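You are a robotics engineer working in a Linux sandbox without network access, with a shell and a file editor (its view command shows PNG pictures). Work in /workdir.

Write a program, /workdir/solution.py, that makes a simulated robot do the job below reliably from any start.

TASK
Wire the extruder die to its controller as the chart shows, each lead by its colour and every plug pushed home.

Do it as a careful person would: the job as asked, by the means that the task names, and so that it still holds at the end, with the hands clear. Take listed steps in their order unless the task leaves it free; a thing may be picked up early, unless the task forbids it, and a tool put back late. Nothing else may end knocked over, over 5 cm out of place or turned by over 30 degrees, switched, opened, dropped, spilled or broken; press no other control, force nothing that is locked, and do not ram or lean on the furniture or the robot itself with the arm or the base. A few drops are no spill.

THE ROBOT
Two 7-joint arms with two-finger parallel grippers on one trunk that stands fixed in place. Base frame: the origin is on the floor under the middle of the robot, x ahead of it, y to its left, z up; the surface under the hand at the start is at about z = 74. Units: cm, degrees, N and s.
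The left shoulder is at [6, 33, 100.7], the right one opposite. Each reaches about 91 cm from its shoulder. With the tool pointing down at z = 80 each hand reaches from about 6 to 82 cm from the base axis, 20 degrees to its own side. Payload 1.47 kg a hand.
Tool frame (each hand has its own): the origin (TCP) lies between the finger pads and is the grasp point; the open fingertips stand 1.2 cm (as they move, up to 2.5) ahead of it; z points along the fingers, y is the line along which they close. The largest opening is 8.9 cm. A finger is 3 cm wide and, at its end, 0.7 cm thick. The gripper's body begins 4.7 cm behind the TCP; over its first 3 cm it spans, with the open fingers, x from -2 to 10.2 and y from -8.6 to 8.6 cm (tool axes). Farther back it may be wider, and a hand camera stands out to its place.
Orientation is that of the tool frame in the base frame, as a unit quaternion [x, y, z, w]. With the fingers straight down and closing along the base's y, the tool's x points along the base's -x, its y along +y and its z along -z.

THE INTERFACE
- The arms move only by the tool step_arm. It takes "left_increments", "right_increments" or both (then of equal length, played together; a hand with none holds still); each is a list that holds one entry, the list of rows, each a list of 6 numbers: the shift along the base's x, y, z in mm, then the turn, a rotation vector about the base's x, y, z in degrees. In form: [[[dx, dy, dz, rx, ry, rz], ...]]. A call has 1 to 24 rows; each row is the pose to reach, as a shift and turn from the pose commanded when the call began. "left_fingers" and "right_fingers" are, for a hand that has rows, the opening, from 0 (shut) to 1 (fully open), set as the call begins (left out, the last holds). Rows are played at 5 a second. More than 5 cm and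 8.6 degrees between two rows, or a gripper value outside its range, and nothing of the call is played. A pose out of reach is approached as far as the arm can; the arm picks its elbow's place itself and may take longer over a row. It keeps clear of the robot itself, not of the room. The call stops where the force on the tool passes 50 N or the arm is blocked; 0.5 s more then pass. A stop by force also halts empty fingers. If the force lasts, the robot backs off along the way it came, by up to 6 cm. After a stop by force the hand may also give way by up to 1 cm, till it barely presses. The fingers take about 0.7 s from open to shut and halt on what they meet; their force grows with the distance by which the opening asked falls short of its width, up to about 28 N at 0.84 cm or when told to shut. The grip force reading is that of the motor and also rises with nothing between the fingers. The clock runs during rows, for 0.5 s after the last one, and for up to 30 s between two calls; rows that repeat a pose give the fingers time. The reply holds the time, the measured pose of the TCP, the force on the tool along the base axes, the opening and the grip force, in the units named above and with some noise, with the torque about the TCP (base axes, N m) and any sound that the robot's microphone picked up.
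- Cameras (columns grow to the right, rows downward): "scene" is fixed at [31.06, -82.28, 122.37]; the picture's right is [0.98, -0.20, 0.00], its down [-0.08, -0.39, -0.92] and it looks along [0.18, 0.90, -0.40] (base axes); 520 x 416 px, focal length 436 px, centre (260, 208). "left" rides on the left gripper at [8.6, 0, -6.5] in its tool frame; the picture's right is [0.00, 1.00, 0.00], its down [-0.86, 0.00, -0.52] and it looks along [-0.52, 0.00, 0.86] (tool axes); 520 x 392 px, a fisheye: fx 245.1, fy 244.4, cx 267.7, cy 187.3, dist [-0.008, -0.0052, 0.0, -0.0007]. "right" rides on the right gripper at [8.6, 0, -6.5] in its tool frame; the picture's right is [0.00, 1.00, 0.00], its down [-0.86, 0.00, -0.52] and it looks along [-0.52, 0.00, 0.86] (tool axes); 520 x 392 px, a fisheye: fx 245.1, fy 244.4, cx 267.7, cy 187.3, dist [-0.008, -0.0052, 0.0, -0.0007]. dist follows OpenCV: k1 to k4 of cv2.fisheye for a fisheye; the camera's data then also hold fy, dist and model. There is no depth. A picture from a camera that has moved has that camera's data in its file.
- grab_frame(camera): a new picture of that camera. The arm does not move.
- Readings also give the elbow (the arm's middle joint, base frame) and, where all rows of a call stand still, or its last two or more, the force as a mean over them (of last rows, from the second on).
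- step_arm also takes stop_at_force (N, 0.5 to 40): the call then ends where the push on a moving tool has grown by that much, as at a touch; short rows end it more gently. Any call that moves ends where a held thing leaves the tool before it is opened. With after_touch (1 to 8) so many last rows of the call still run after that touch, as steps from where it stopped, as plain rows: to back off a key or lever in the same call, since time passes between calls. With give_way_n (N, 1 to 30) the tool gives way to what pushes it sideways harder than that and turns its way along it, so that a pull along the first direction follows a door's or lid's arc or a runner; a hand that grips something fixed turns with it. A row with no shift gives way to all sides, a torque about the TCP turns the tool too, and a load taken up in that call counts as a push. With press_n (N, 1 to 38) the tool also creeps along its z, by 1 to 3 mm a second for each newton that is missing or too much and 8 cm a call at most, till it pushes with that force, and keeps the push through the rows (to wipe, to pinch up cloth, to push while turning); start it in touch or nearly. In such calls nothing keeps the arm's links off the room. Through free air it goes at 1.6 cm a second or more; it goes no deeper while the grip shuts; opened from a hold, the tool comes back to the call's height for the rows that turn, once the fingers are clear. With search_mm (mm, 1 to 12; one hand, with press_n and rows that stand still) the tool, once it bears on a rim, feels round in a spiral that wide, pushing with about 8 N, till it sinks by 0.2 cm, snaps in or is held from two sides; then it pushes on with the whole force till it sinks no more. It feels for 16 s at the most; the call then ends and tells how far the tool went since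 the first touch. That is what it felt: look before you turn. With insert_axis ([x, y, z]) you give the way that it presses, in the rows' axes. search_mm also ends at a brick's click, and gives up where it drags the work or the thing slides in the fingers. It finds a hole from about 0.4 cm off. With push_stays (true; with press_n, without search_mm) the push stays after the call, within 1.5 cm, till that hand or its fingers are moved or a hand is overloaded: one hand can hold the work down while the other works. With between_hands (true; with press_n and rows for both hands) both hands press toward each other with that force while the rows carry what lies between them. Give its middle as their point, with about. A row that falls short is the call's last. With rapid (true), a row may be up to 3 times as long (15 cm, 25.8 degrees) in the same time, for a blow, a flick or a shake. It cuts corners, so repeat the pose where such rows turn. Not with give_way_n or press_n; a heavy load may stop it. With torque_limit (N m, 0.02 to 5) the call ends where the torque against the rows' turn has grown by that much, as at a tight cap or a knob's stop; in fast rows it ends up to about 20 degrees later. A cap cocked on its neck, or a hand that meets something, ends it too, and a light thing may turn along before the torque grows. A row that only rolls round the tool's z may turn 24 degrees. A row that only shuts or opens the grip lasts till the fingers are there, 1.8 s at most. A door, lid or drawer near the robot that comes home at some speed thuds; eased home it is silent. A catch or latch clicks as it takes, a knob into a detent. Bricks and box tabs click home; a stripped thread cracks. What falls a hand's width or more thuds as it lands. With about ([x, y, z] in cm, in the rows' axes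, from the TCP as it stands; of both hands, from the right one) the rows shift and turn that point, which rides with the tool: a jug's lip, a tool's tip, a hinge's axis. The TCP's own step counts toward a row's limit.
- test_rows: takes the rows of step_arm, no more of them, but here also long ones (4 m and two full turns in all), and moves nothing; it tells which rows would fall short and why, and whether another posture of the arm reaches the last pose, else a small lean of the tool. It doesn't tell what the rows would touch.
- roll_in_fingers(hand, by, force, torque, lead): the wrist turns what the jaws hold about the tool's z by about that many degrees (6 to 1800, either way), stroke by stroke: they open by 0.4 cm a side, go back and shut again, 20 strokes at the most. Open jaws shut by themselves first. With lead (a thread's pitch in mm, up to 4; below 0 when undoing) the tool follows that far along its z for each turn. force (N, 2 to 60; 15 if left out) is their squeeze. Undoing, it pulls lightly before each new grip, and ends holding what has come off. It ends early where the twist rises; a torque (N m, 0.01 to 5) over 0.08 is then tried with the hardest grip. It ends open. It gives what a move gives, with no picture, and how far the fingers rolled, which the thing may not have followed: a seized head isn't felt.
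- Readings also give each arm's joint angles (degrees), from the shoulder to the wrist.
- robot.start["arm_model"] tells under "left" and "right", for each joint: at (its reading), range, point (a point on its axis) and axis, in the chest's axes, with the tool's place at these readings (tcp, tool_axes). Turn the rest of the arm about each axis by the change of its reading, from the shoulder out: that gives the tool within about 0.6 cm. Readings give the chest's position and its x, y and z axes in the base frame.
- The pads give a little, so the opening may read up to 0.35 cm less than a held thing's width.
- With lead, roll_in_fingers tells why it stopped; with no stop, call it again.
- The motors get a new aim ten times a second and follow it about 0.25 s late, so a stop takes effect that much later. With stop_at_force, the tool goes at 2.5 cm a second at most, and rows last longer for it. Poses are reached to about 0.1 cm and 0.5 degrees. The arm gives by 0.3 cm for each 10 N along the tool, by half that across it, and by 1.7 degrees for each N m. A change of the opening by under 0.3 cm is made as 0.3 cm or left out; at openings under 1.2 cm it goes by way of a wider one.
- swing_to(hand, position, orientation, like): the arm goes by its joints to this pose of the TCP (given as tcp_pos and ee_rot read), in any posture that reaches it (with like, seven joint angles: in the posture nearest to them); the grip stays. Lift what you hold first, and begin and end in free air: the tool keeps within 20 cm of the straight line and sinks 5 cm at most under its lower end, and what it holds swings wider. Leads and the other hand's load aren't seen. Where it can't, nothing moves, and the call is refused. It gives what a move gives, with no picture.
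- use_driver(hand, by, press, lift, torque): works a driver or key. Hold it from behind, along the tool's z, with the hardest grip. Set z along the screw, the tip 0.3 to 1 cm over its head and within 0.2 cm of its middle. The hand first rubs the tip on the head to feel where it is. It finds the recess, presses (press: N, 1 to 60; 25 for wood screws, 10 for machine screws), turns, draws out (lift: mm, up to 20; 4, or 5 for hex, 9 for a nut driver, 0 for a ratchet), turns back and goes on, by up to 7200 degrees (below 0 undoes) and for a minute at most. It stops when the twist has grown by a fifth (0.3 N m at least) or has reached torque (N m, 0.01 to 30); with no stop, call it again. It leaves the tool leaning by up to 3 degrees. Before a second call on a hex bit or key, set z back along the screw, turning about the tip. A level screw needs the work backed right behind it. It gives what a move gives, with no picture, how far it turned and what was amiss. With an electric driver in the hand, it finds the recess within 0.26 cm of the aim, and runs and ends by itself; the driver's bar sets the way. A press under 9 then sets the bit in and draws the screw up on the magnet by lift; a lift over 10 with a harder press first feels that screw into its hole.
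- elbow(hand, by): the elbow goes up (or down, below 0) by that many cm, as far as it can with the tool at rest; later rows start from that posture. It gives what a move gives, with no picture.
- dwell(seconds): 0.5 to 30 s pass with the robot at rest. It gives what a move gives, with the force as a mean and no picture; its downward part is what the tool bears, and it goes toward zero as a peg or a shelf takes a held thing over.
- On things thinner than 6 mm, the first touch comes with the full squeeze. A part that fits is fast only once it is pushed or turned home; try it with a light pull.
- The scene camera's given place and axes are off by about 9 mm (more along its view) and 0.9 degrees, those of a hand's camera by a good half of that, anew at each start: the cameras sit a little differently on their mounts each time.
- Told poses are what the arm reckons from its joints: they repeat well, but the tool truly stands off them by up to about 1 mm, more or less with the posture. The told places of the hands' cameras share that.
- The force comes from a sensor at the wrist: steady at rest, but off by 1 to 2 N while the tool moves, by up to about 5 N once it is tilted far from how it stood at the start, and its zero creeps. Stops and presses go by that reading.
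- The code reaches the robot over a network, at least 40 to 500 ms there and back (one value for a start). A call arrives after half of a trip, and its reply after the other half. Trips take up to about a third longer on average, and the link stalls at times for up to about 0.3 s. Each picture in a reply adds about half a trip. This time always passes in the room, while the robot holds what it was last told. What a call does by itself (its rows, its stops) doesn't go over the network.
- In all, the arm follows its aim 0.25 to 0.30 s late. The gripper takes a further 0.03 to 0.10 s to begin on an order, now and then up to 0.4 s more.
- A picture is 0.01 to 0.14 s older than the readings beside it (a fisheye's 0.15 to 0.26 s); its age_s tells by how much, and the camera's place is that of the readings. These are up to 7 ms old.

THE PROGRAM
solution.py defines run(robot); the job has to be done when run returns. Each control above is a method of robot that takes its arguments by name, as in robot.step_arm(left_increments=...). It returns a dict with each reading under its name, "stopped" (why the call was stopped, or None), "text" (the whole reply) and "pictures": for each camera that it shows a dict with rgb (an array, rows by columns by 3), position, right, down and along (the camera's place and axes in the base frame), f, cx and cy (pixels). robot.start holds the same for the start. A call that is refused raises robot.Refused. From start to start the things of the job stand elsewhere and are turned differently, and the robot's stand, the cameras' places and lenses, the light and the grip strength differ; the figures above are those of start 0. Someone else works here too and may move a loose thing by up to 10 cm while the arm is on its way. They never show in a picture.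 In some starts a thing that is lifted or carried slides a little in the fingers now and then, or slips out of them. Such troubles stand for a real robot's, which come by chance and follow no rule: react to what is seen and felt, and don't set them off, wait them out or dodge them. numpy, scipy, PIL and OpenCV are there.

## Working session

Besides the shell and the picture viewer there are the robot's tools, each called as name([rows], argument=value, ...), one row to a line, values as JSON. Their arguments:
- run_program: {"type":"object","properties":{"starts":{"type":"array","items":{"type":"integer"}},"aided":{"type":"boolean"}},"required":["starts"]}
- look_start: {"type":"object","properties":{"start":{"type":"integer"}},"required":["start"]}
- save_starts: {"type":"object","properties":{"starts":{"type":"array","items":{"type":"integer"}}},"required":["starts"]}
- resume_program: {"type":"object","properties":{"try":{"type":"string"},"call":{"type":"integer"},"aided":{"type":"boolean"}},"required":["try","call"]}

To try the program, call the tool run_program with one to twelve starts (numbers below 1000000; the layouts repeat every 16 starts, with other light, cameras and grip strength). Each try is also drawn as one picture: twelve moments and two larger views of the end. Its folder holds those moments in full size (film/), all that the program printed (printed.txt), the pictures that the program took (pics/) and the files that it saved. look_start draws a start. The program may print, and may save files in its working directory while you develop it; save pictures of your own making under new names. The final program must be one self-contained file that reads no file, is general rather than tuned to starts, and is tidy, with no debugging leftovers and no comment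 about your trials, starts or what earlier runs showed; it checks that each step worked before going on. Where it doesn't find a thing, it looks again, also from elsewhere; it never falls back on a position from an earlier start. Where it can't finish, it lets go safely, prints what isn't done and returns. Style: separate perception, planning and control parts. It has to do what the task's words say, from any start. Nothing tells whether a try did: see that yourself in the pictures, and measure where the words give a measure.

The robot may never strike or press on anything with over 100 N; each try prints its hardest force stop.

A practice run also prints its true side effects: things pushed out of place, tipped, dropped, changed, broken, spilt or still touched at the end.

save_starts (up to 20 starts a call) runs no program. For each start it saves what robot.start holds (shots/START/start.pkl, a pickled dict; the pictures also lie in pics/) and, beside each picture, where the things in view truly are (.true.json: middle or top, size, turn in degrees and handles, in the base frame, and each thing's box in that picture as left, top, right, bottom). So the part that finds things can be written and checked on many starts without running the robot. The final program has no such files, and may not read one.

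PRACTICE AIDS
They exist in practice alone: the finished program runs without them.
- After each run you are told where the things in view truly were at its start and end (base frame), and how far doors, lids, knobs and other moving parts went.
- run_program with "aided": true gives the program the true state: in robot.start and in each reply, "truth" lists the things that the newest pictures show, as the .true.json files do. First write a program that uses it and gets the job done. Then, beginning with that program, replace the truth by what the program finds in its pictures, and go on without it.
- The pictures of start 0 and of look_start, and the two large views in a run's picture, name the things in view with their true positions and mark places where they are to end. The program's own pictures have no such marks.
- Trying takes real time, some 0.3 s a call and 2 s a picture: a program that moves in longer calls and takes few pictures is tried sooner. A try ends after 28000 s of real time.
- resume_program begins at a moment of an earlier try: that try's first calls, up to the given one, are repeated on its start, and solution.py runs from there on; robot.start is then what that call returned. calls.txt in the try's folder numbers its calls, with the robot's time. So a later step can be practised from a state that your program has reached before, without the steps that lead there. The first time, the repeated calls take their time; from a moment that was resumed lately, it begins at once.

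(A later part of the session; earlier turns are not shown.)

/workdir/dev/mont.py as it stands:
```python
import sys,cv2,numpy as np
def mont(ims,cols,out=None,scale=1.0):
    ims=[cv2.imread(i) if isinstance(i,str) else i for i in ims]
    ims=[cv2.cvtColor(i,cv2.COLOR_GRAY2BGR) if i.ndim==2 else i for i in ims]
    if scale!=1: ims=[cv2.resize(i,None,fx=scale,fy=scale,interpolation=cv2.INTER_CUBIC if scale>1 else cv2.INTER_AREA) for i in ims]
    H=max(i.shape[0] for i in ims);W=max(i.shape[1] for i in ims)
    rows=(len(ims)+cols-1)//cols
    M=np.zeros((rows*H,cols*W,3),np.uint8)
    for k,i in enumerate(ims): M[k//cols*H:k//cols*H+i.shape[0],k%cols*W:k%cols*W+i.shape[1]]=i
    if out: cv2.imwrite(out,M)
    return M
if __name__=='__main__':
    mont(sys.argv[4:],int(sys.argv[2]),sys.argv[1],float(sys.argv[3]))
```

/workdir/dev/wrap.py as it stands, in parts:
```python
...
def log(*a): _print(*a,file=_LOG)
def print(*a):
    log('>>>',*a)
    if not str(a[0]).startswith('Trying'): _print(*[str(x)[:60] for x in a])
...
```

run_program(starts=[96,98,101,106,107,108])

```text
start 96: the program ran to its end; ended at 525 s after 231 calls; force stops 0; side effects: none; picture: runs/017_start96/film.png
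truly, at the start (base frame, cm): yellow lead middle [31.9, 10.9, 74.3]; yellow plug middle [30.3, 37.2, 74.6], turned 3.0 degrees; yellow plug middle [33.2, -15.4, 74.6], turned -179.0 degrees; red lead middle [32.9, 0.4, 74.4]; red plug middle [28.3, 26.3, 74.6], turned 7.0 degrees; red plug middle [34.7, -25.4, 74.6], turned -173.0 degrees; blue lead middle [32.3, -6.1, 74.2]; blue plug middle [27.7, 19.0, 74.6], turned 4.0 degrees; blue plug middle [38.6, -31.1, 74.6], turned -168.0 degrees; green lead middle [49.8, 12.0, 74.2]; green plug middle [48.0, 38.2, 74.6], turned 4.0 degrees; green plug middle [51.8, -14.2, 74.6], turned -176.0 degrees; black lead middle [38.8, -2.4, 74.2]; black plug middle [35.0, 23.4, 74.6], turned 9.0 degrees; black plug middle [42.8, -28.2, 74.6], turned -171.0 degrees; extruder die middle [61.5, 21.6, 85.7], turned -85.0 degrees
truly, at the end (base frame, cm): yellow lead middle [43.2, 4.9, 76.1]; yellow plug middle [54.2, 16.9, 78.9], turned -85.0 degrees; yellow plug middle [55.2, -11.2, 78.9], turned -96.0 degrees; red lead middle [43.6, 10.0, 76.6]; red plug middle [52.9, 28.8, 78.9], turned -85.0 degrees; red plug middle [55.3, -7.2, 78.9], turned -95.0 degrees; blue lead middle [43.1, -2.9, 76.1]; blue plug middle [54.3, 12.9, 78.9], turned -85.0 degrees; blue plug middle [54.1, -19.1, 78.9], turned -96.0 degrees; green lead middle [45.4, 4.6, 76.0]; green plug middle [53.4, 24.8, 78.9], turned -84.0 degrees; green plug middle [54.8, -15.1, 78.9], turned -96.0 degrees; black lead middle [42.9, 10.3, 76.2]; black plug middle [53.6, 20.9, 78.9], turned -85.0 degrees; black plug middle [55.7, -3.2, 78.9], turned -95.0 degrees; heater controller middle [62.8, -11.9, 81.2], turned -96.0 degrees

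start 98: the program ran to its end; ended at 701 s after 315 calls; force stops 0; side effects: none; picture: runs/017_start98/film.png
truly, at the start (base frame, cm): yellow lead middle [36.1, 13.1, 74.2]; yellow plug middle [33.7, 39.2, 74.6], turned 5.0 degrees; yellow plug middle [38.6, -13.0, 74.6], turned -177.0 degrees; red lead middle [40.8, 20.2, 74.3]; red plug middle [45.8, 45.3, 74.6], turned -10.0 degrees; red plug middle [36.3, -4.7, 74.6], turned 179.0 degrees; blue lead middle [54.0, 12.4, 74.5]; blue plug middle [50.7, 38.7, 74.6], turned 12.0 degrees; blue plug middle [61.9, -12.1, 74.6], turned -169.0 degrees; green lead middle [61.2, 26.1, 74.3]; green plug middle [64.7, 52.1, 74.6], turned -8.0 degrees; green plug middle [55.3, 0.8, 74.6], turned 171.0 degrees; black lead middle [59.2, 24.0, 74.2]; black plug middle [58.5, 49.8, 74.6], turned -1.0 degrees; black plug middle [58.9, -1.9, 74.6], turned 165.0 degrees
truly, at the end (base frame, cm): yellow lead middle [52.5, 20.8, 76.3]; yellow plug middle [64.3, 32.9, 78.9], turned -97.0 degrees; yellow plug middle [65.3, 6.2, 78.9], turned -97.0 degrees; red lead middle [54.9, 28.3, 76.9]; red plug middle [65.6, 44.8, 78.9], turned -97.0 degrees; red plug middle [65.6, 10.2, 78.9], turned -98.0 degrees; blue lead middle [52.8, 13.2, 76.0]; blue plug middle [63.5, 29.0, 78.9], turned -97.0 degrees; blue plug middle [64.1, -1.6, 78.9], turned -98.0 degrees; green lead middle [56.1, 22.2, 76.0]; green plug middle [65.3, 40.8, 78.9], turned -97.0 degrees; green plug middle [64.8, 2.3, 78.9], turned -98.0 degrees; black lead middle [53.2, 25.9, 75.9]; black plug middle [64.6, 36.9, 78.9], turned -98.0 degrees; black plug middle [66.1, 14.2, 78.9], turned -97.0 degrees; heater controller middle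 [73.0, 5.3, 81.2], turned -97.0 degrees

start 101: the program ran to its end; ended at 837 s after 442 calls; force stops 0; side effects: none; picture: runs/017_start101/film.png
truly, at the start (base frame, cm): yellow lead middle [34.3, -0.1, 74.2]; yellow plug middle [37.8, 26.0, 74.6], turned -8.0 degrees; yellow plug middle [30.7, -26.2, 74.6], turned 172.0 degrees; red lead middle [41.8, -5.2, 74.2]; red plug middle [43.8, 20.8, 74.6], turned -4.0 degrees; red plug middle [39.9, -31.2, 74.6], turned 176.0 degrees; blue lead middle [48.7, 1.3, 74.4]; blue plug middle [46.6, 26.9, 74.6], turned 2.0 degrees; blue plug middle [50.8, -24.3, 74.6], turned -178.0 degrees; green lead middle [49.5, -4.8, 74.3]; green plug middle [51.5, 20.6, 74.6], turned -9.0 degrees; green plug middle [45.7, -29.8, 74.6], turned 168.0 degrees; black lead middle [53.9, -5.7, 74.2]; black plug middle [54.8, 20.3, 74.6], turned -2.0 degrees; black plug middle [53.1, -31.8, 74.6], turned 178.0 degrees; extruder die middle [68.0, 14.5, 85.7], turned -69.0 degrees
truly, at the end (base frame, cm): yellow lead middle [48.5, -3.4, 76.1]; yellow plug middle [62.3, 8.0, 78.9], turned -69.0 degrees; yellow plug middle [60.2, -14.8, 78.9], turned -88.0 degrees; red lead middle [40.6, -1.0, 74.4]; red plug middle [43.3, 24.3, 74.6], turned -14.0 degrees; red plug middle [40.5, -26.8, 74.6], turned 167.0 degrees; blue lead middle [45.3, -16.5, 75.3]; blue plug middle [35.4, 5.4, 74.6], turned 35.0 degrees; blue plug middle [60.1, -23.2, 78.9], turned -78.0 degrees; green lead middle [46.9, -4.5, 75.1]; green plug middle [59.3, 15.4, 78.9], turned -68.0 degrees; green plug middle [45.1, -30.0, 74.6], turned -175.0 degrees; black lead middle [48.4, -1.7, 76.2]; black plug middle [60.6, 11.6, 79.0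], turned -68.0 degrees; black plug middle [59.6, -6.9, 79.0], turned -87.0 degrees; extruder die middle [68.0, 14.5, 85.7], turned -69.0 degrees
Not done: the red lead isn't plugged into the die on the lef
Not done: the blue lead isn't plugged into the die on the le
Not done: the red lead isn't plugged into the controller on 
Not done: the green lead isn't plugged into the controller o

start 106: the program ran to its end; ended at 604 s after 291 calls; force stops 0; side effects: none; picture: runs/017_start106/film.png
truly, at the start (base frame, cm): yellow lead middle [48.4, 12.0, 74.2]; yellow plug middle [48.7, 38.3, 74.6], turned -1.0 degrees; yellow plug middle [48.1, -14.3, 74.6], turned 179.0 degrees; red lead middle [44.5, 6.4, 74.2]; red plug middle [45.4, 32.4, 74.6], turned -2.0 degrees; red plug middle [43.5, -19.7, 74.6], turned 178.0 degrees; blue lead middle [59.7, 23.1, 74.3]; blue plug middle [61.2, 48.9, 74.6], turned -4.0 degrees; blue plug middle [61.2, -2.7, 74.6], turned -169.0 degrees; green lead middle [57.9, 5.2, 74.3]; green plug middle [62.7, 29.9, 74.6], turned -21.0 degrees; green plug middle [54.8, -20.1, 74.6], turned 171.0 degrees; black lead middle [64.6, 5.3, 74.2]; black plug middle [66.6, 31.3, 74.6], turned -4.0 degrees; black plug middle [62.8, -20.7, 74.6], turned 176.0 degrees; heater controller middle [75.7, 0.3, 81.2], turned -87.0 degrees
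truly, at the end (base frame, cm): yellow lead middle [58.2, 14.0, 76.2]; yellow plug middle [72.6, 27.7, 78.9], turned -74.0 degrees; yellow plug middle [68.0, 0.0, 78.9], turned -88.0 degrees; red lead middle [57.9, 20.8, 76.2]; red plug middle [69.1, 39.2, 78.9], turned -74.0 degrees; red plug middle [67.6, 3.9, 78.9], turned -87.0 degrees; blue lead middle [60.3, 8.5, 76.4]; blue plug middle [73.4, 23.8, 78.9], turned -75.0 degrees; blue plug middle [68.2, -8.0, 78.9], turned -87.0 degrees; green lead middle [60.2, 14.5, 76.4]; green plug middle [70.4, 35.4, 78.9], turned -74.0 degrees; green plug middle [68.2, -4.0, 78.9], turned -87.0 degrees; black lead middle [58.4, 17.5, 75.8]; black plug middle [71.3, 31.5, 78.9], turned -74.0 degrees; black plug middle [67.4, 7.9, 78.9], turned -87.0 degrees; extruder die middle [78.9, 33.6, 85.7], turned -74.0 degrees

start 107: the program ran to its end; ended at 641 s after 269 calls; force stops 0; side effects: none; picture: runs/017_start107/film.png
truly, at the start (base frame, cm): yellow lead middle [38.0, -7.8, 74.2]; yellow plug middle [36.5, 18.5, 74.6], turned 3.0 degrees; yellow plug middle [39.5, -34.0, 74.6], turned -177.0 degrees; red lead middle [43.1, 11.8, 74.2]; red plug middle [44.9, 37.8, 74.6], turned -4.0 degrees; red plug middle [41.3, -14.3, 74.6], turned 176.0 degrees; blue lead middle [50.8, -4.8, 74.3]; blue plug middle [47.0, 21.0, 74.7], turned 9.0 degrees; blue plug middle [54.5, -30.6, 74.6], turned -172.0 degrees; green lead middle [46.9, 3.1, 74.2]; green plug middle [51.6, 28.9, 74.6], turned -10.0 degrees; green plug middle [42.2, -22.8, 74.6], turned 170.0 degrees; black lead middle [56.0, 7.6, 74.2]; black plug middle [58.7, 33.6, 74.6], turned -6.0 degrees; black plug middle [53.5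, -18.3, 74.6], turned 174.0 degrees; heater controller middle [65.6, -15.1, 81.2], turned -88.0 degrees
truly, at the end (base frame, cm): yellow lead middle [46.3, -1.5, 76.2]; yellow plug middle [59.3, 11.3, 78.9], turned -91.0 degrees; yellow plug middle [57.9, -15.4, 78.9], turned -88.0 degrees; red lead middle [48.5, 4.8, 76.9]; red plug middle [59.4, 23.2, 78.9], turned -90.0 degrees; red plug middle [57.5, -11.3, 78.9], turned -89.0 degrees; blue lead middle [48.2, -6.7, 76.1]; blue plug middle [58.9, 7.3, 78.9], turned -91.0 degrees; blue plug middle [57.9, -23.3, 78.9], turned -88.0 degrees; green lead middle [49.7, -0.2, 76.0]; green plug middle [59.5, 19.3, 78.9], turned -91.0 degrees; green plug middle [58.0, -19.3, 78.9], turned -88.0 degrees; black lead middle [46.6, 3.3, 75.9]; black plug middle [59.2, 15.3, 78.9], turned -91.0 degrees; black plug middle [57.4, -7.4, 78.9], turned -87.0 degrees; heater controller middle [65.6, -15.1, 81.2], turned -88.0 degrees

start 108: the program ran to its end; ended at 767 s after 348 calls; force stops 0; side effects: none; picture: runs/017_start108/film.png
truly, at the start (base frame, cm): yellow lead middle [26.5, 9.3, 74.2]; yellow plug middle [25.2, 35.5, 74.6], turned 3.0 degrees; yellow plug middle [27.8, -17.0, 74.6], turned -177.0 degrees; red lead middle [41.7, 26.9, 74.4]; red plug middle [45.7, 52.3, 74.6], turned -9.0 degrees; red plug middle [38.8, 1.3, 74.6], turned 175.0 degrees; blue lead middle [44.2, 19.6, 74.3]; blue plug middle [46.5, 45.1, 74.6], turned -4.0 degrees; blue plug middle [42.2, -6.0, 74.6], turned 175.0 degrees; green lead middle [42.9, 9.0, 74.4]; green plug middle [47.1, 34.2, 74.6], turned -12.0 degrees; green plug middle [38.3, -16.2, 74.6], turned 168.0 degrees; black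 lead middle [51.3, 9.1, 74.2]; black plug middle [50.6, 35.1, 74.6], turned 2.0 degrees; black plug middle [52.1, -17.0, 74.6], turned -178.0 degrees; heater controller middle [60.9, 1.7, 81.2], turned -96.0 degrees
truly, at the end (base frame, cm): yellow lead middle [40.9, 15.4, 76.3]; yellow plug middle [53.0, 24.3, 78.9], turned -92.0 degrees; yellow plug middle [53.2, 2.5, 78.9], turned -96.0 degrees; red lead middle [41.4, 21.4, 76.4]; red plug middle [53.2, 36.2, 78.9], turned -92.0 degrees; red plug middle [53.4, 6.5, 78.9], turned -96.0 degrees; blue lead middle [41.9, 9.1, 75.9]; blue plug middle [52.6, 20.2, 78.9], turned -92.0 degrees; blue plug middle [52.1, -5.4, 78.9], turned -96.0 degrees; green lead middle [42.2, 15.2, 76.3]; green plug middle [53.3, 32.2, 78.9], turned -92.0 degrees; green plug middle [52.8, -1.5, 78.9], turned -96.0 degrees; black lead middle [48.2, 15.2, 75.2]; black plug middle [50.9, 34.3, 74.6], turned 23.0 degrees; black plug middle [53.8, 10.5, 78.9], turned -95.0 degrees; heater controller middle [60.9, 1.7, 81.2], turned -96.0 degrees
Not done: the black lead isn't plugged into the die on the l
```

```bash
cd /workdir; cp -r src bak/src_017; sh dev/sum.sh 017_start101 017_start108 | sed 's/ [0-9]*:swing//g; s/Not done[^>]*//g' | tr '\n' '|' | sed 's/|##/\n##/g' | cut -c1-3300
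```

```text
## 017_start101|7:swing <62 the left hand was stopped on its way: it fell short.> TRACK0.99,0.42,-3.04,3.1|95 c blu 51,-24 y-88 (nosink) OK 0.37,-0.24,0.02|109 d blu 47,22 y91 <114 there is no room for the hand at the blue socket of the die.> lay47,18|127 d blu 48,18 y90 <132 there is no room for the hand at the blue socket of the die.> lay47,18|146 d blu 48,18 y89 <151 there is no room for the hand at the blue socket of the die.> lay48,18|165 d bla 55,20 y89 hook(c2.45 r0)|175 d bla 52,19 y74 cable(c3.28 r0) lay46,26|187 d bla 52,20 y22 hook(c3.64 r0) <191 something is under the fingers at the black plug.>|196 d bla 52,20 y20 body(c3.02 r-16) lay47,25|208 d red 44,21 y80 WAY body(c1.65 r0) lay42,27|221 d gre 51,22 y81 body(c1.12 r0) lay52,14|233 d gre 52,14 y74 OK |247 d bla 47,26 y45 OK  <260 Trying NOTINPLACE die>|270 c yel 31,-26 y-99 OK 0.29,-0.18,0.01|285 c bla 51,-22 y-84 WAY cable(c2.45 r0) lay51,-32|298 d blu 48,6 y91 body(c4.80 r0) lay36,2 306:heard: pop <306 the plug slipped out of the fingers.> [bla None] [gre -0.04] TRACK0.98,0.35,-0.15,1.0 TRACK0.96,0.16,-0.26,1.2 [blu -0.0] [yel -0.05]|322 d bla 49,6 y7 body(c2.68 r0) <327 something is under the fingers at the black plug.>|333 d bla 49,6 y7 body(c2.73 r-10) <338 something is under the fingers at the black plug.>|344 d bla 50,6 y7 body(c2.85 r-10) lay45,17|358 d yel 38,24 y91 OK |375 d blu 45,5 y97 body(c4.21 r0) <380 something is under the fingers at the blue plug.>|387 d bla 48,16 y42 OK |403 d blu 45,5 y99 body(c4.29 r0) lay35,5|417 c bla 50,-28 y-54 body(c2.18 r10) <421 something is under the fingers at the black plug.>|426 c bla 51,-28 y-47 OK  <442 > <442 > <442 > <442 >|END real 1441 s, clock 837, calls 442, pics 110
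## 017_start108|7:swing|61 d bla 51,35 y93 WAY <63 there is no room to grip the black plug.>|66 d bla 51,35 y93 WAY <68 there is no room to grip the black plug.>|71 d gre 47,34 y77 WAY body(c1.67 r0) lay41,44|83 c red 39,1 y-94 WAY body(c1.76 r0) lay36,-11|96 c blu 42,-6 y-95 WAY body(c1.65 r-10) lay42,-12|109 d blu 45,39 y82 WAY cable(c2.45 r0) lay47,47|121 c blu 42,-5 y-90 WAY body(c2.52 r0) lay44,-8|134 c gre 40,-8 y-97 OK |149 d gre 41,44 y91 WAY body(c1.72 r0) lay33,37|161 c blu 44,-8 y-87 OK |176 d blu 45,40 y75 cable(c3.54 r0) lay36,34|188 d blu 35,35 y93 body(c2.88 r-10) lay38,36|200 d blu 38,36 y101 OK |218 c yel 28,-17 y-88 OK |234 d yel 25,37 y78 OK |251 d red 43,38 y62 OK |265 c bla 52,-17 y-88 body(c1.22 r10) lay48,-19|278 d bla 51,32 y90 <280 there is no room to grip the black plug.>|283 d bla 51,32 y90 <285 there is no room to grip the black plug.>|288 d bla 51,32 y90 <290 there is no room to grip the black plug.>|293 d bla 51,32 y90 <295 there is no room to grip the black plug.>|298 c bla 48,-20 y-88 OK |318 c red 35,-6 y-81 OK |336 d gre 33,40 y93 OK  <348 >|END real 1294 s, clock 767, calls 348, pics 91|
```

```bash
cd /workdir && grep -A14 "^--- CHART" runs/017_start101/log.txt | cut -c1-165; grep -E "^ (6[5-9]|7[0-9]|8[0-4]) t.* l .*stop=|track" runs/017_start101/log.txt | head -10 | cut -c1-165; grep -h PANEL runs/017_start1{01,08}/log.txt | cut -c1-100; cd runs; python3 ../dev/mont.py /tmp/m.png 3 1.0 017_start108/v063l.png 017_start108/v280l.png $(ls 017_start101/v1[0][0-9]l.png | head -1) $(ls 017_start101/v17[5-9]l.png | head -1) $(ls 017_start101/v30[0-2]l.png | tail -1) $(ls 017_start101/v29[5-8]l.png | head -1)
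```

```text
--- CHART [('die', {'red': 0, 'black': 2, 'green': 1, 'yellow': 3, 'blue': 4}), ('controller', {'red': 1, 'black': 0, 'green': 3, 'yellow': 2, 'blue': 4})]
 58 t80 r n9  [ 59.23 -36.87 113.91] y-0 l45.9 F0,0,-0 g 8.83 J76,-50,-59,123,-69,51,-140
 59 t82 l n9 fing=0 [62.72  2.88 93.25] y-2 l18.8 F0,0,0 g 0.0 J145,-49,-105,104,-58,42,-118
 60 t86 l n15 stop=4 [62.83  2.91 89.3 ] y-2 l18.8 F-0,0,0 g 0.0 J147,-51,-110,105,-63,38,-115
 61 t91 l n21 stop=35 [63.07 -1.32 88.99] y-1 l18.5 F-6,22,2 g 0.0 J157,-52,-113,99,-63,40,-111
 62 t93 l n7  [62.32  1.38 93.53] y-3 l18.8 F0,0,0 g 0.0 J147,-49,-105,104,-59,42,-117
>>> Trying again: the left hand was stopped on its way: it fell short.
 63 t94 l n2 fing=0 [62.76  2.98 93.24] y-2 l19.1 F-0,0,0 g 0.0 J145,-49,-105,104,-59,42,-117
 64 t98 l n15 stop=4 [62.86  2.85 89.25] y-2 l18.6 F0,0,0 g 0.0 J148,-50,-110,105,-62,38,-116
 65 t102 l n20 stop=35 [62.77 -1.32 89.27] y-1 l18.4 F-13,27,8 g 0.0 J156,-52,-112,100,-63,41,-112
 66 t104 l n7  [62.68  1.46 93.31] y-2 l19.1 F-0,0,0 g 0.0 J147,-49,-106,103,-59,41,-116
 67 t106 l n8 fing=1 [ 52.89  21.13 106.92] y0 l-12.9 F0,0,0 g 8.87 J135,-40,-92,81,-32,106,-140
 68 t109 r n10 fing=1 [ 46.64 -11.13  92.89] y-2 l18.2 F-0,-0,0 g 8.83 J105,-23,-69,135,-46,48,-114
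 69 PIC v069r
    track 0.99 [ 0.42 -3.04  0.  ] 3.1
 65 t102 l n20 stop=35 [62.77 -1.32 89.27] y-1 l18.4 F-13,27,8 g 0.0 J156,-52,-112,100,-63,41,-112
    track 0.99 [ 0.42 -3.04  0.  ] 3.1
    track 1.00 [ 0.05 -0.09  0.  ] 0.2
 74 t120 l n15 stop=4 [62.46 -0.09 89.26] y1 l18.7 F-0,0,0 g 0.0 J154,-49,-113,103,-63,38,-108
 75 t123 l n10 stop=35 [62.62 -1.35 89.24] y2 l18.9 F-12,25,8 g 0.0 J157,-50,-114,101,-64,40,-107
    track 0.99 [ 0.01 -0.06  0.  ] -0.0
    track 0.99 [-0.04 -0.05  0.  ] 0.2
 84 t139 l n15 stop=4 [62.49 -0.05 89.31] y1 l19.1 F-0,0,0 g 0.0 J154,-48,-114,103,-63,37,-108
    track 0.99 [ 0.02 -0.04  0.  ] 0.0
    track 0.99 [ 0.08 -0.09  0.  ] 0.1
--- PANEL Panel(middle=array([61.95, 12.16, 78.91]), yaw=np.float64(21.872091449946602)) [-0.25  0.6
--- PANEL Panel(middle=array([ 60.66, -11.58,  78.89]), yaw=np.float64(-1.80203290264604)) [-0.13 -0
--- PANEL Panel(middle=array([54.29, 28.12, 78.93]), yaw=np.float64(-1.9952168984147893)) [-0.08 -0.
--- PANEL Panel(middle=array([54.41,  2.44, 78.94]), yaw=np.float64(-5.826066403918278)) [-0.28  0.0
```

View /tmp/m.png

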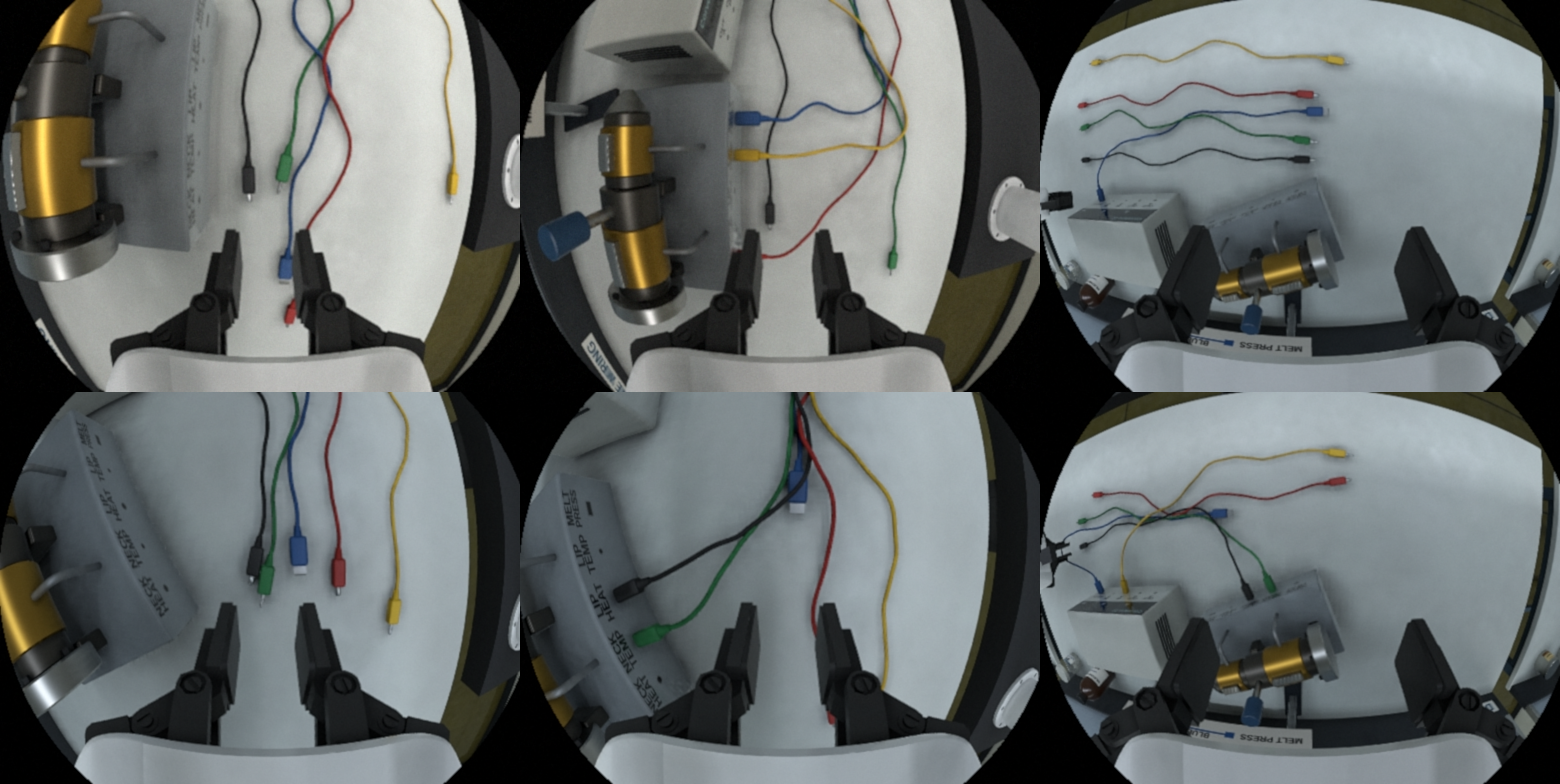

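```bash
cd /workdir && cat > dev/drag.py <<'E'
import sys,re,numpy as np
# which plugs moved between overviews, other than the handled one
for d in sys.argv[1:]:
    prev=None; act=''; out=[]
    for l in open(f'/workdir/runs/{d}/log.txt'):
        if l.startswith('=== NEXT'):
            m=re.match(r"=== NEXT \('(\w)\w+', '(\w+) \[(.*?)\]",l); act=m.group(1)+m.group(2)[:3]; at=np.array(m.group(3).split()[:2],float)
        elif l.startswith('--- CLOSE'): act+=':'+re.search(r'(\w+) gap',l).group(1)[:2]
        elif l.startswith('    loose'):
            cur=[(m[0],np.array([float(m[1]),float(m[2])])) for m in re.findall(r'(\w{3}) (-?\d+),(-?\d+),',l)]
            if prev:
                s=''
                for c,p in prev:
                    if c==act[1:4] and np.linalg.norm(p-at)<2: continue
                    q=min([x for k,x in cur if k==c],key=lambda x:np.linalg.norm(x-p),default=None)
                    if q is None or np.linalg.norm(q-p)>25: s+=f' {c}{p[0]:.0f},{p[1]:.0f}>LOST'
                    elif np.linalg.norm(q-p)>2.5: s+=f' {"own" if c==act[1:4] else c}{p[0]:.0f},{p[1]:.0f}>{q[0]-p[0]:+.0f},{q[1]-p[1]:+.0f}'
                if s: out.append(f'[{act}]{s}')
            prev=cur
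    print('##',d,' '.join(out))
E
python3 dev/drag.py 017_start{101,108,96,98,106,107} 016_start{97,103,104}; sh dev/sum.sh 017_start{96,98,106,107} | sed 's/ [0-9]*:swing//g; s/Not done[^>]*//g' | tr '\n' '|' | sed 's/|##/\n##/g' | sed -E 's/ y-?[0-9]+//g' | cut -c1-1300
```

```text
## 017_start101 [cblu:ex] own47,27>+0,-5 [dbla:ca] own53,-32>-2,+7 [dbla:bo] own51,-25>+0,+4 [dred:bo] own40,-31>+0,+6 [dgre:bo] own45,-30>+1,-5 [dgre:ex] own46,-35>-1,+3 [cbla:ca] blu48,19>+0,-13 [dblu:bo] red43,26>-2,-5 yel48,-10>LOST [dbla:bo] own51,-30>-1,+3 yel45,-8>LOST [dyel:ex] bla45,17>+3,-1 bla50,-27>+1,-3 red41,22>+2,+2 [dbla:ex] yel41,-0>+4,-12 [dblu:bo] bla45,-10>+5,-18 bla45,3>LOST yel45,-12>LOST
## 017_start108 [dgre:bo] own38,-16>+2,+8 [cred:bo] own46,52>-3,-12 [cblu:bo] own47,45>-2,-6 [dblu:ca] own43,-13>-1,+8 [cblu:bo] own47,47>-1,-3 [cblu:ex] own46,44>-1,-4 [dred:ex] own36,-12>-1,+5
## 017_start96 [cgre:ex] own48,38>-1,-7 [dbla:ex] own43,-28>-1,+3 [cyel:ex] own30,37>+1,-6
## 017_start98 [cbla:bo] own59,50>+0,-5 [cgre:ex] own65,51>-1,-3 [dgre:ho] bla54,-7>+0,+5 [dred:ex] own36,-5>+1,+10 [dyel:ex] own39,-13>+0,+5
## 017_start106 [dbla:bo] own63,-21>+0,+5 [dgre:ex] own55,-20>+1,+8 [cblu:ex] own61,47>-1,-10 [dred:ex] own43,-20>+3,+15
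## 017_start107 [cbla:bo] own59,33>-2,-12 [cred:ex] bla44,-0>LOST own45,38>+0,-5 [cgre:ex] own52,29>-1,-4 [dgre:ex] yel45,3>LOST
## 016_start97 [dgre:ex] own55,-23>+0,+4 [cbla:ho] gre55,-19>-2,+2 [cbla:bo] own49,39>+0,-3 [cbla:ex] own49,36>-1,-3 [dyel:ex] own25,-24>+0,+3 [cred:ex] own28,26>-3,+6
## 016_start103 [dbla:bo] own60,-27>+0,+6 [dred:ex] own48,-25>-1,+11 [dyel:ex] own41,-33>+0,+9
## 016_start104 [cgre:ex] own58,43>-1,-8 [dbla:ex] own55,-19>+0,+3 [cblu:ex] own46,41>-2,-11 [dred:ex] own44,-24>-2,+16
## 017_start96|6:swing|60 c gre 52,-14 hook(c2.55 r0)|69 c gre 47,-13 OK |83 d gre 47,31 OK |97 d bla 35,23 OK  <111 Trying NOTINPLACE die>|118 c bla 42,-25 OK |133 c yel 33,-15 OK |148 d yel 31,31 OK |163 d blu 28,19 OK |178 c blu 39,-31 OK |192 c red 35,-25 OK |207 d red 29,25 OK  [bla -0.17] [blu -0.17] [gre -0.04] [red -0.15] [yel -0.15] [bla 0.04] [blu 0.03] [gre 0.07] [red 0.08] [yel 0.02]|END real 903 s, clock 525, calls 231, pics 59
## 017_start98|29:swing|60 c gre 55,1 body(c1.82 r0) lay50,1|73 c bla 59,-2 WAY body(c1.22 r10) lay54,-7|86 d bla 59,45 OK |100 c gre 50,1 OK |115 d blu 51,38 OK |132 d gre 64,48 hook(c3.36 r0)|143 d gre 61,46 body(c1.22 r-10) lay58,45|155 d gre 58,45 OK |169 c bla 54,-2 body(c2.23 r0) lay52,-4|182 c bla 52,-4 OK |200 c blu 61,-11 body(c1.19 r0) lay58,-11|213 c blu 58,-11 OK |228 d red 46,45 OK |242 c red 37,5 body(c1.83 r0) lay38,18|258 c red 38,18 OK |275 d yel 34,39 OK |291 c yel 39,-8 OK  [bla -0.08] [blu -0.11] [gre -0.03] [red 0.0] [yel -0.05] [bla -0.08] [blu -0.1] [gre -0.07] [red -0.08] [yel -0.13]|END real 1185 s, clock 701, calls 315, pics 74
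## 017_start106|7:swing|63 d bla 67,31 WAY body(c1.22 r-10) lay55,35|78 d gre 63,30 OK |95 c blu 61,-3 WAY body(c1.66 r0) lay52,-4|108 c gre 56,-12 OK |123 d bla 55,35 OK |140 c blu 52,-4 OK  <152 Trying NOTINPLACE die>|162 d blu 60,37 OK 0.23,0.03,0.04|177 d red 45,32 (nosink) OK |192 c bla 63,-16 body(c1.12 r0) lay53,-8|205 c bla 52,-9 OK |220 d yel 49,38 OK |237 c red 46,-5 body(c1.68 r0) lay44,4|250 c red 42,1 OK |266 c yel 48,-14 OK  [bla -0.14] [blu -0.14] [gre -0.11] [red -0.07] [yel -0.12] [bla -0.13] [blu -0.13] [gre -0.11] [red -0.1] [yel -0.13]|END real 1070 s, clock 604, calls 291, pics 68
## 017_start107|6:swing|61 c bla 53,-18 WAY body(c1.96 r10) lay50,-30|74 d bla 57,22 WAY hook(c3.24 r0)|83 c red 41,-14 body(c1.85 r0) lay36,-13|96 d bla 55,21 (nosink) OK |110 d blu 47,21 OK |126 d yel 37,18 OK |141 c bla 50,-30 OK |158 c red 37,-12 OK |174 c blu 55,-31 body(c1.22 r10) lay51,-31|186 c blu 51,-31 OK |200 d red 44,33 OK 0.21,-0.11,0.00|215 c gre 42,-23 OK |230 d gre 51,25 OK |244 c yel 39,-31 OK  [bla -0.11] [blu -0.06] [gre -0.07] [red -0.03] [yel -0.04] [bla -0.12] [blu -0.09] [gre -0.05] [red -0.08] [yel -0.14]|END real 1060 s, clock 641, calls 269, pics 65|
```

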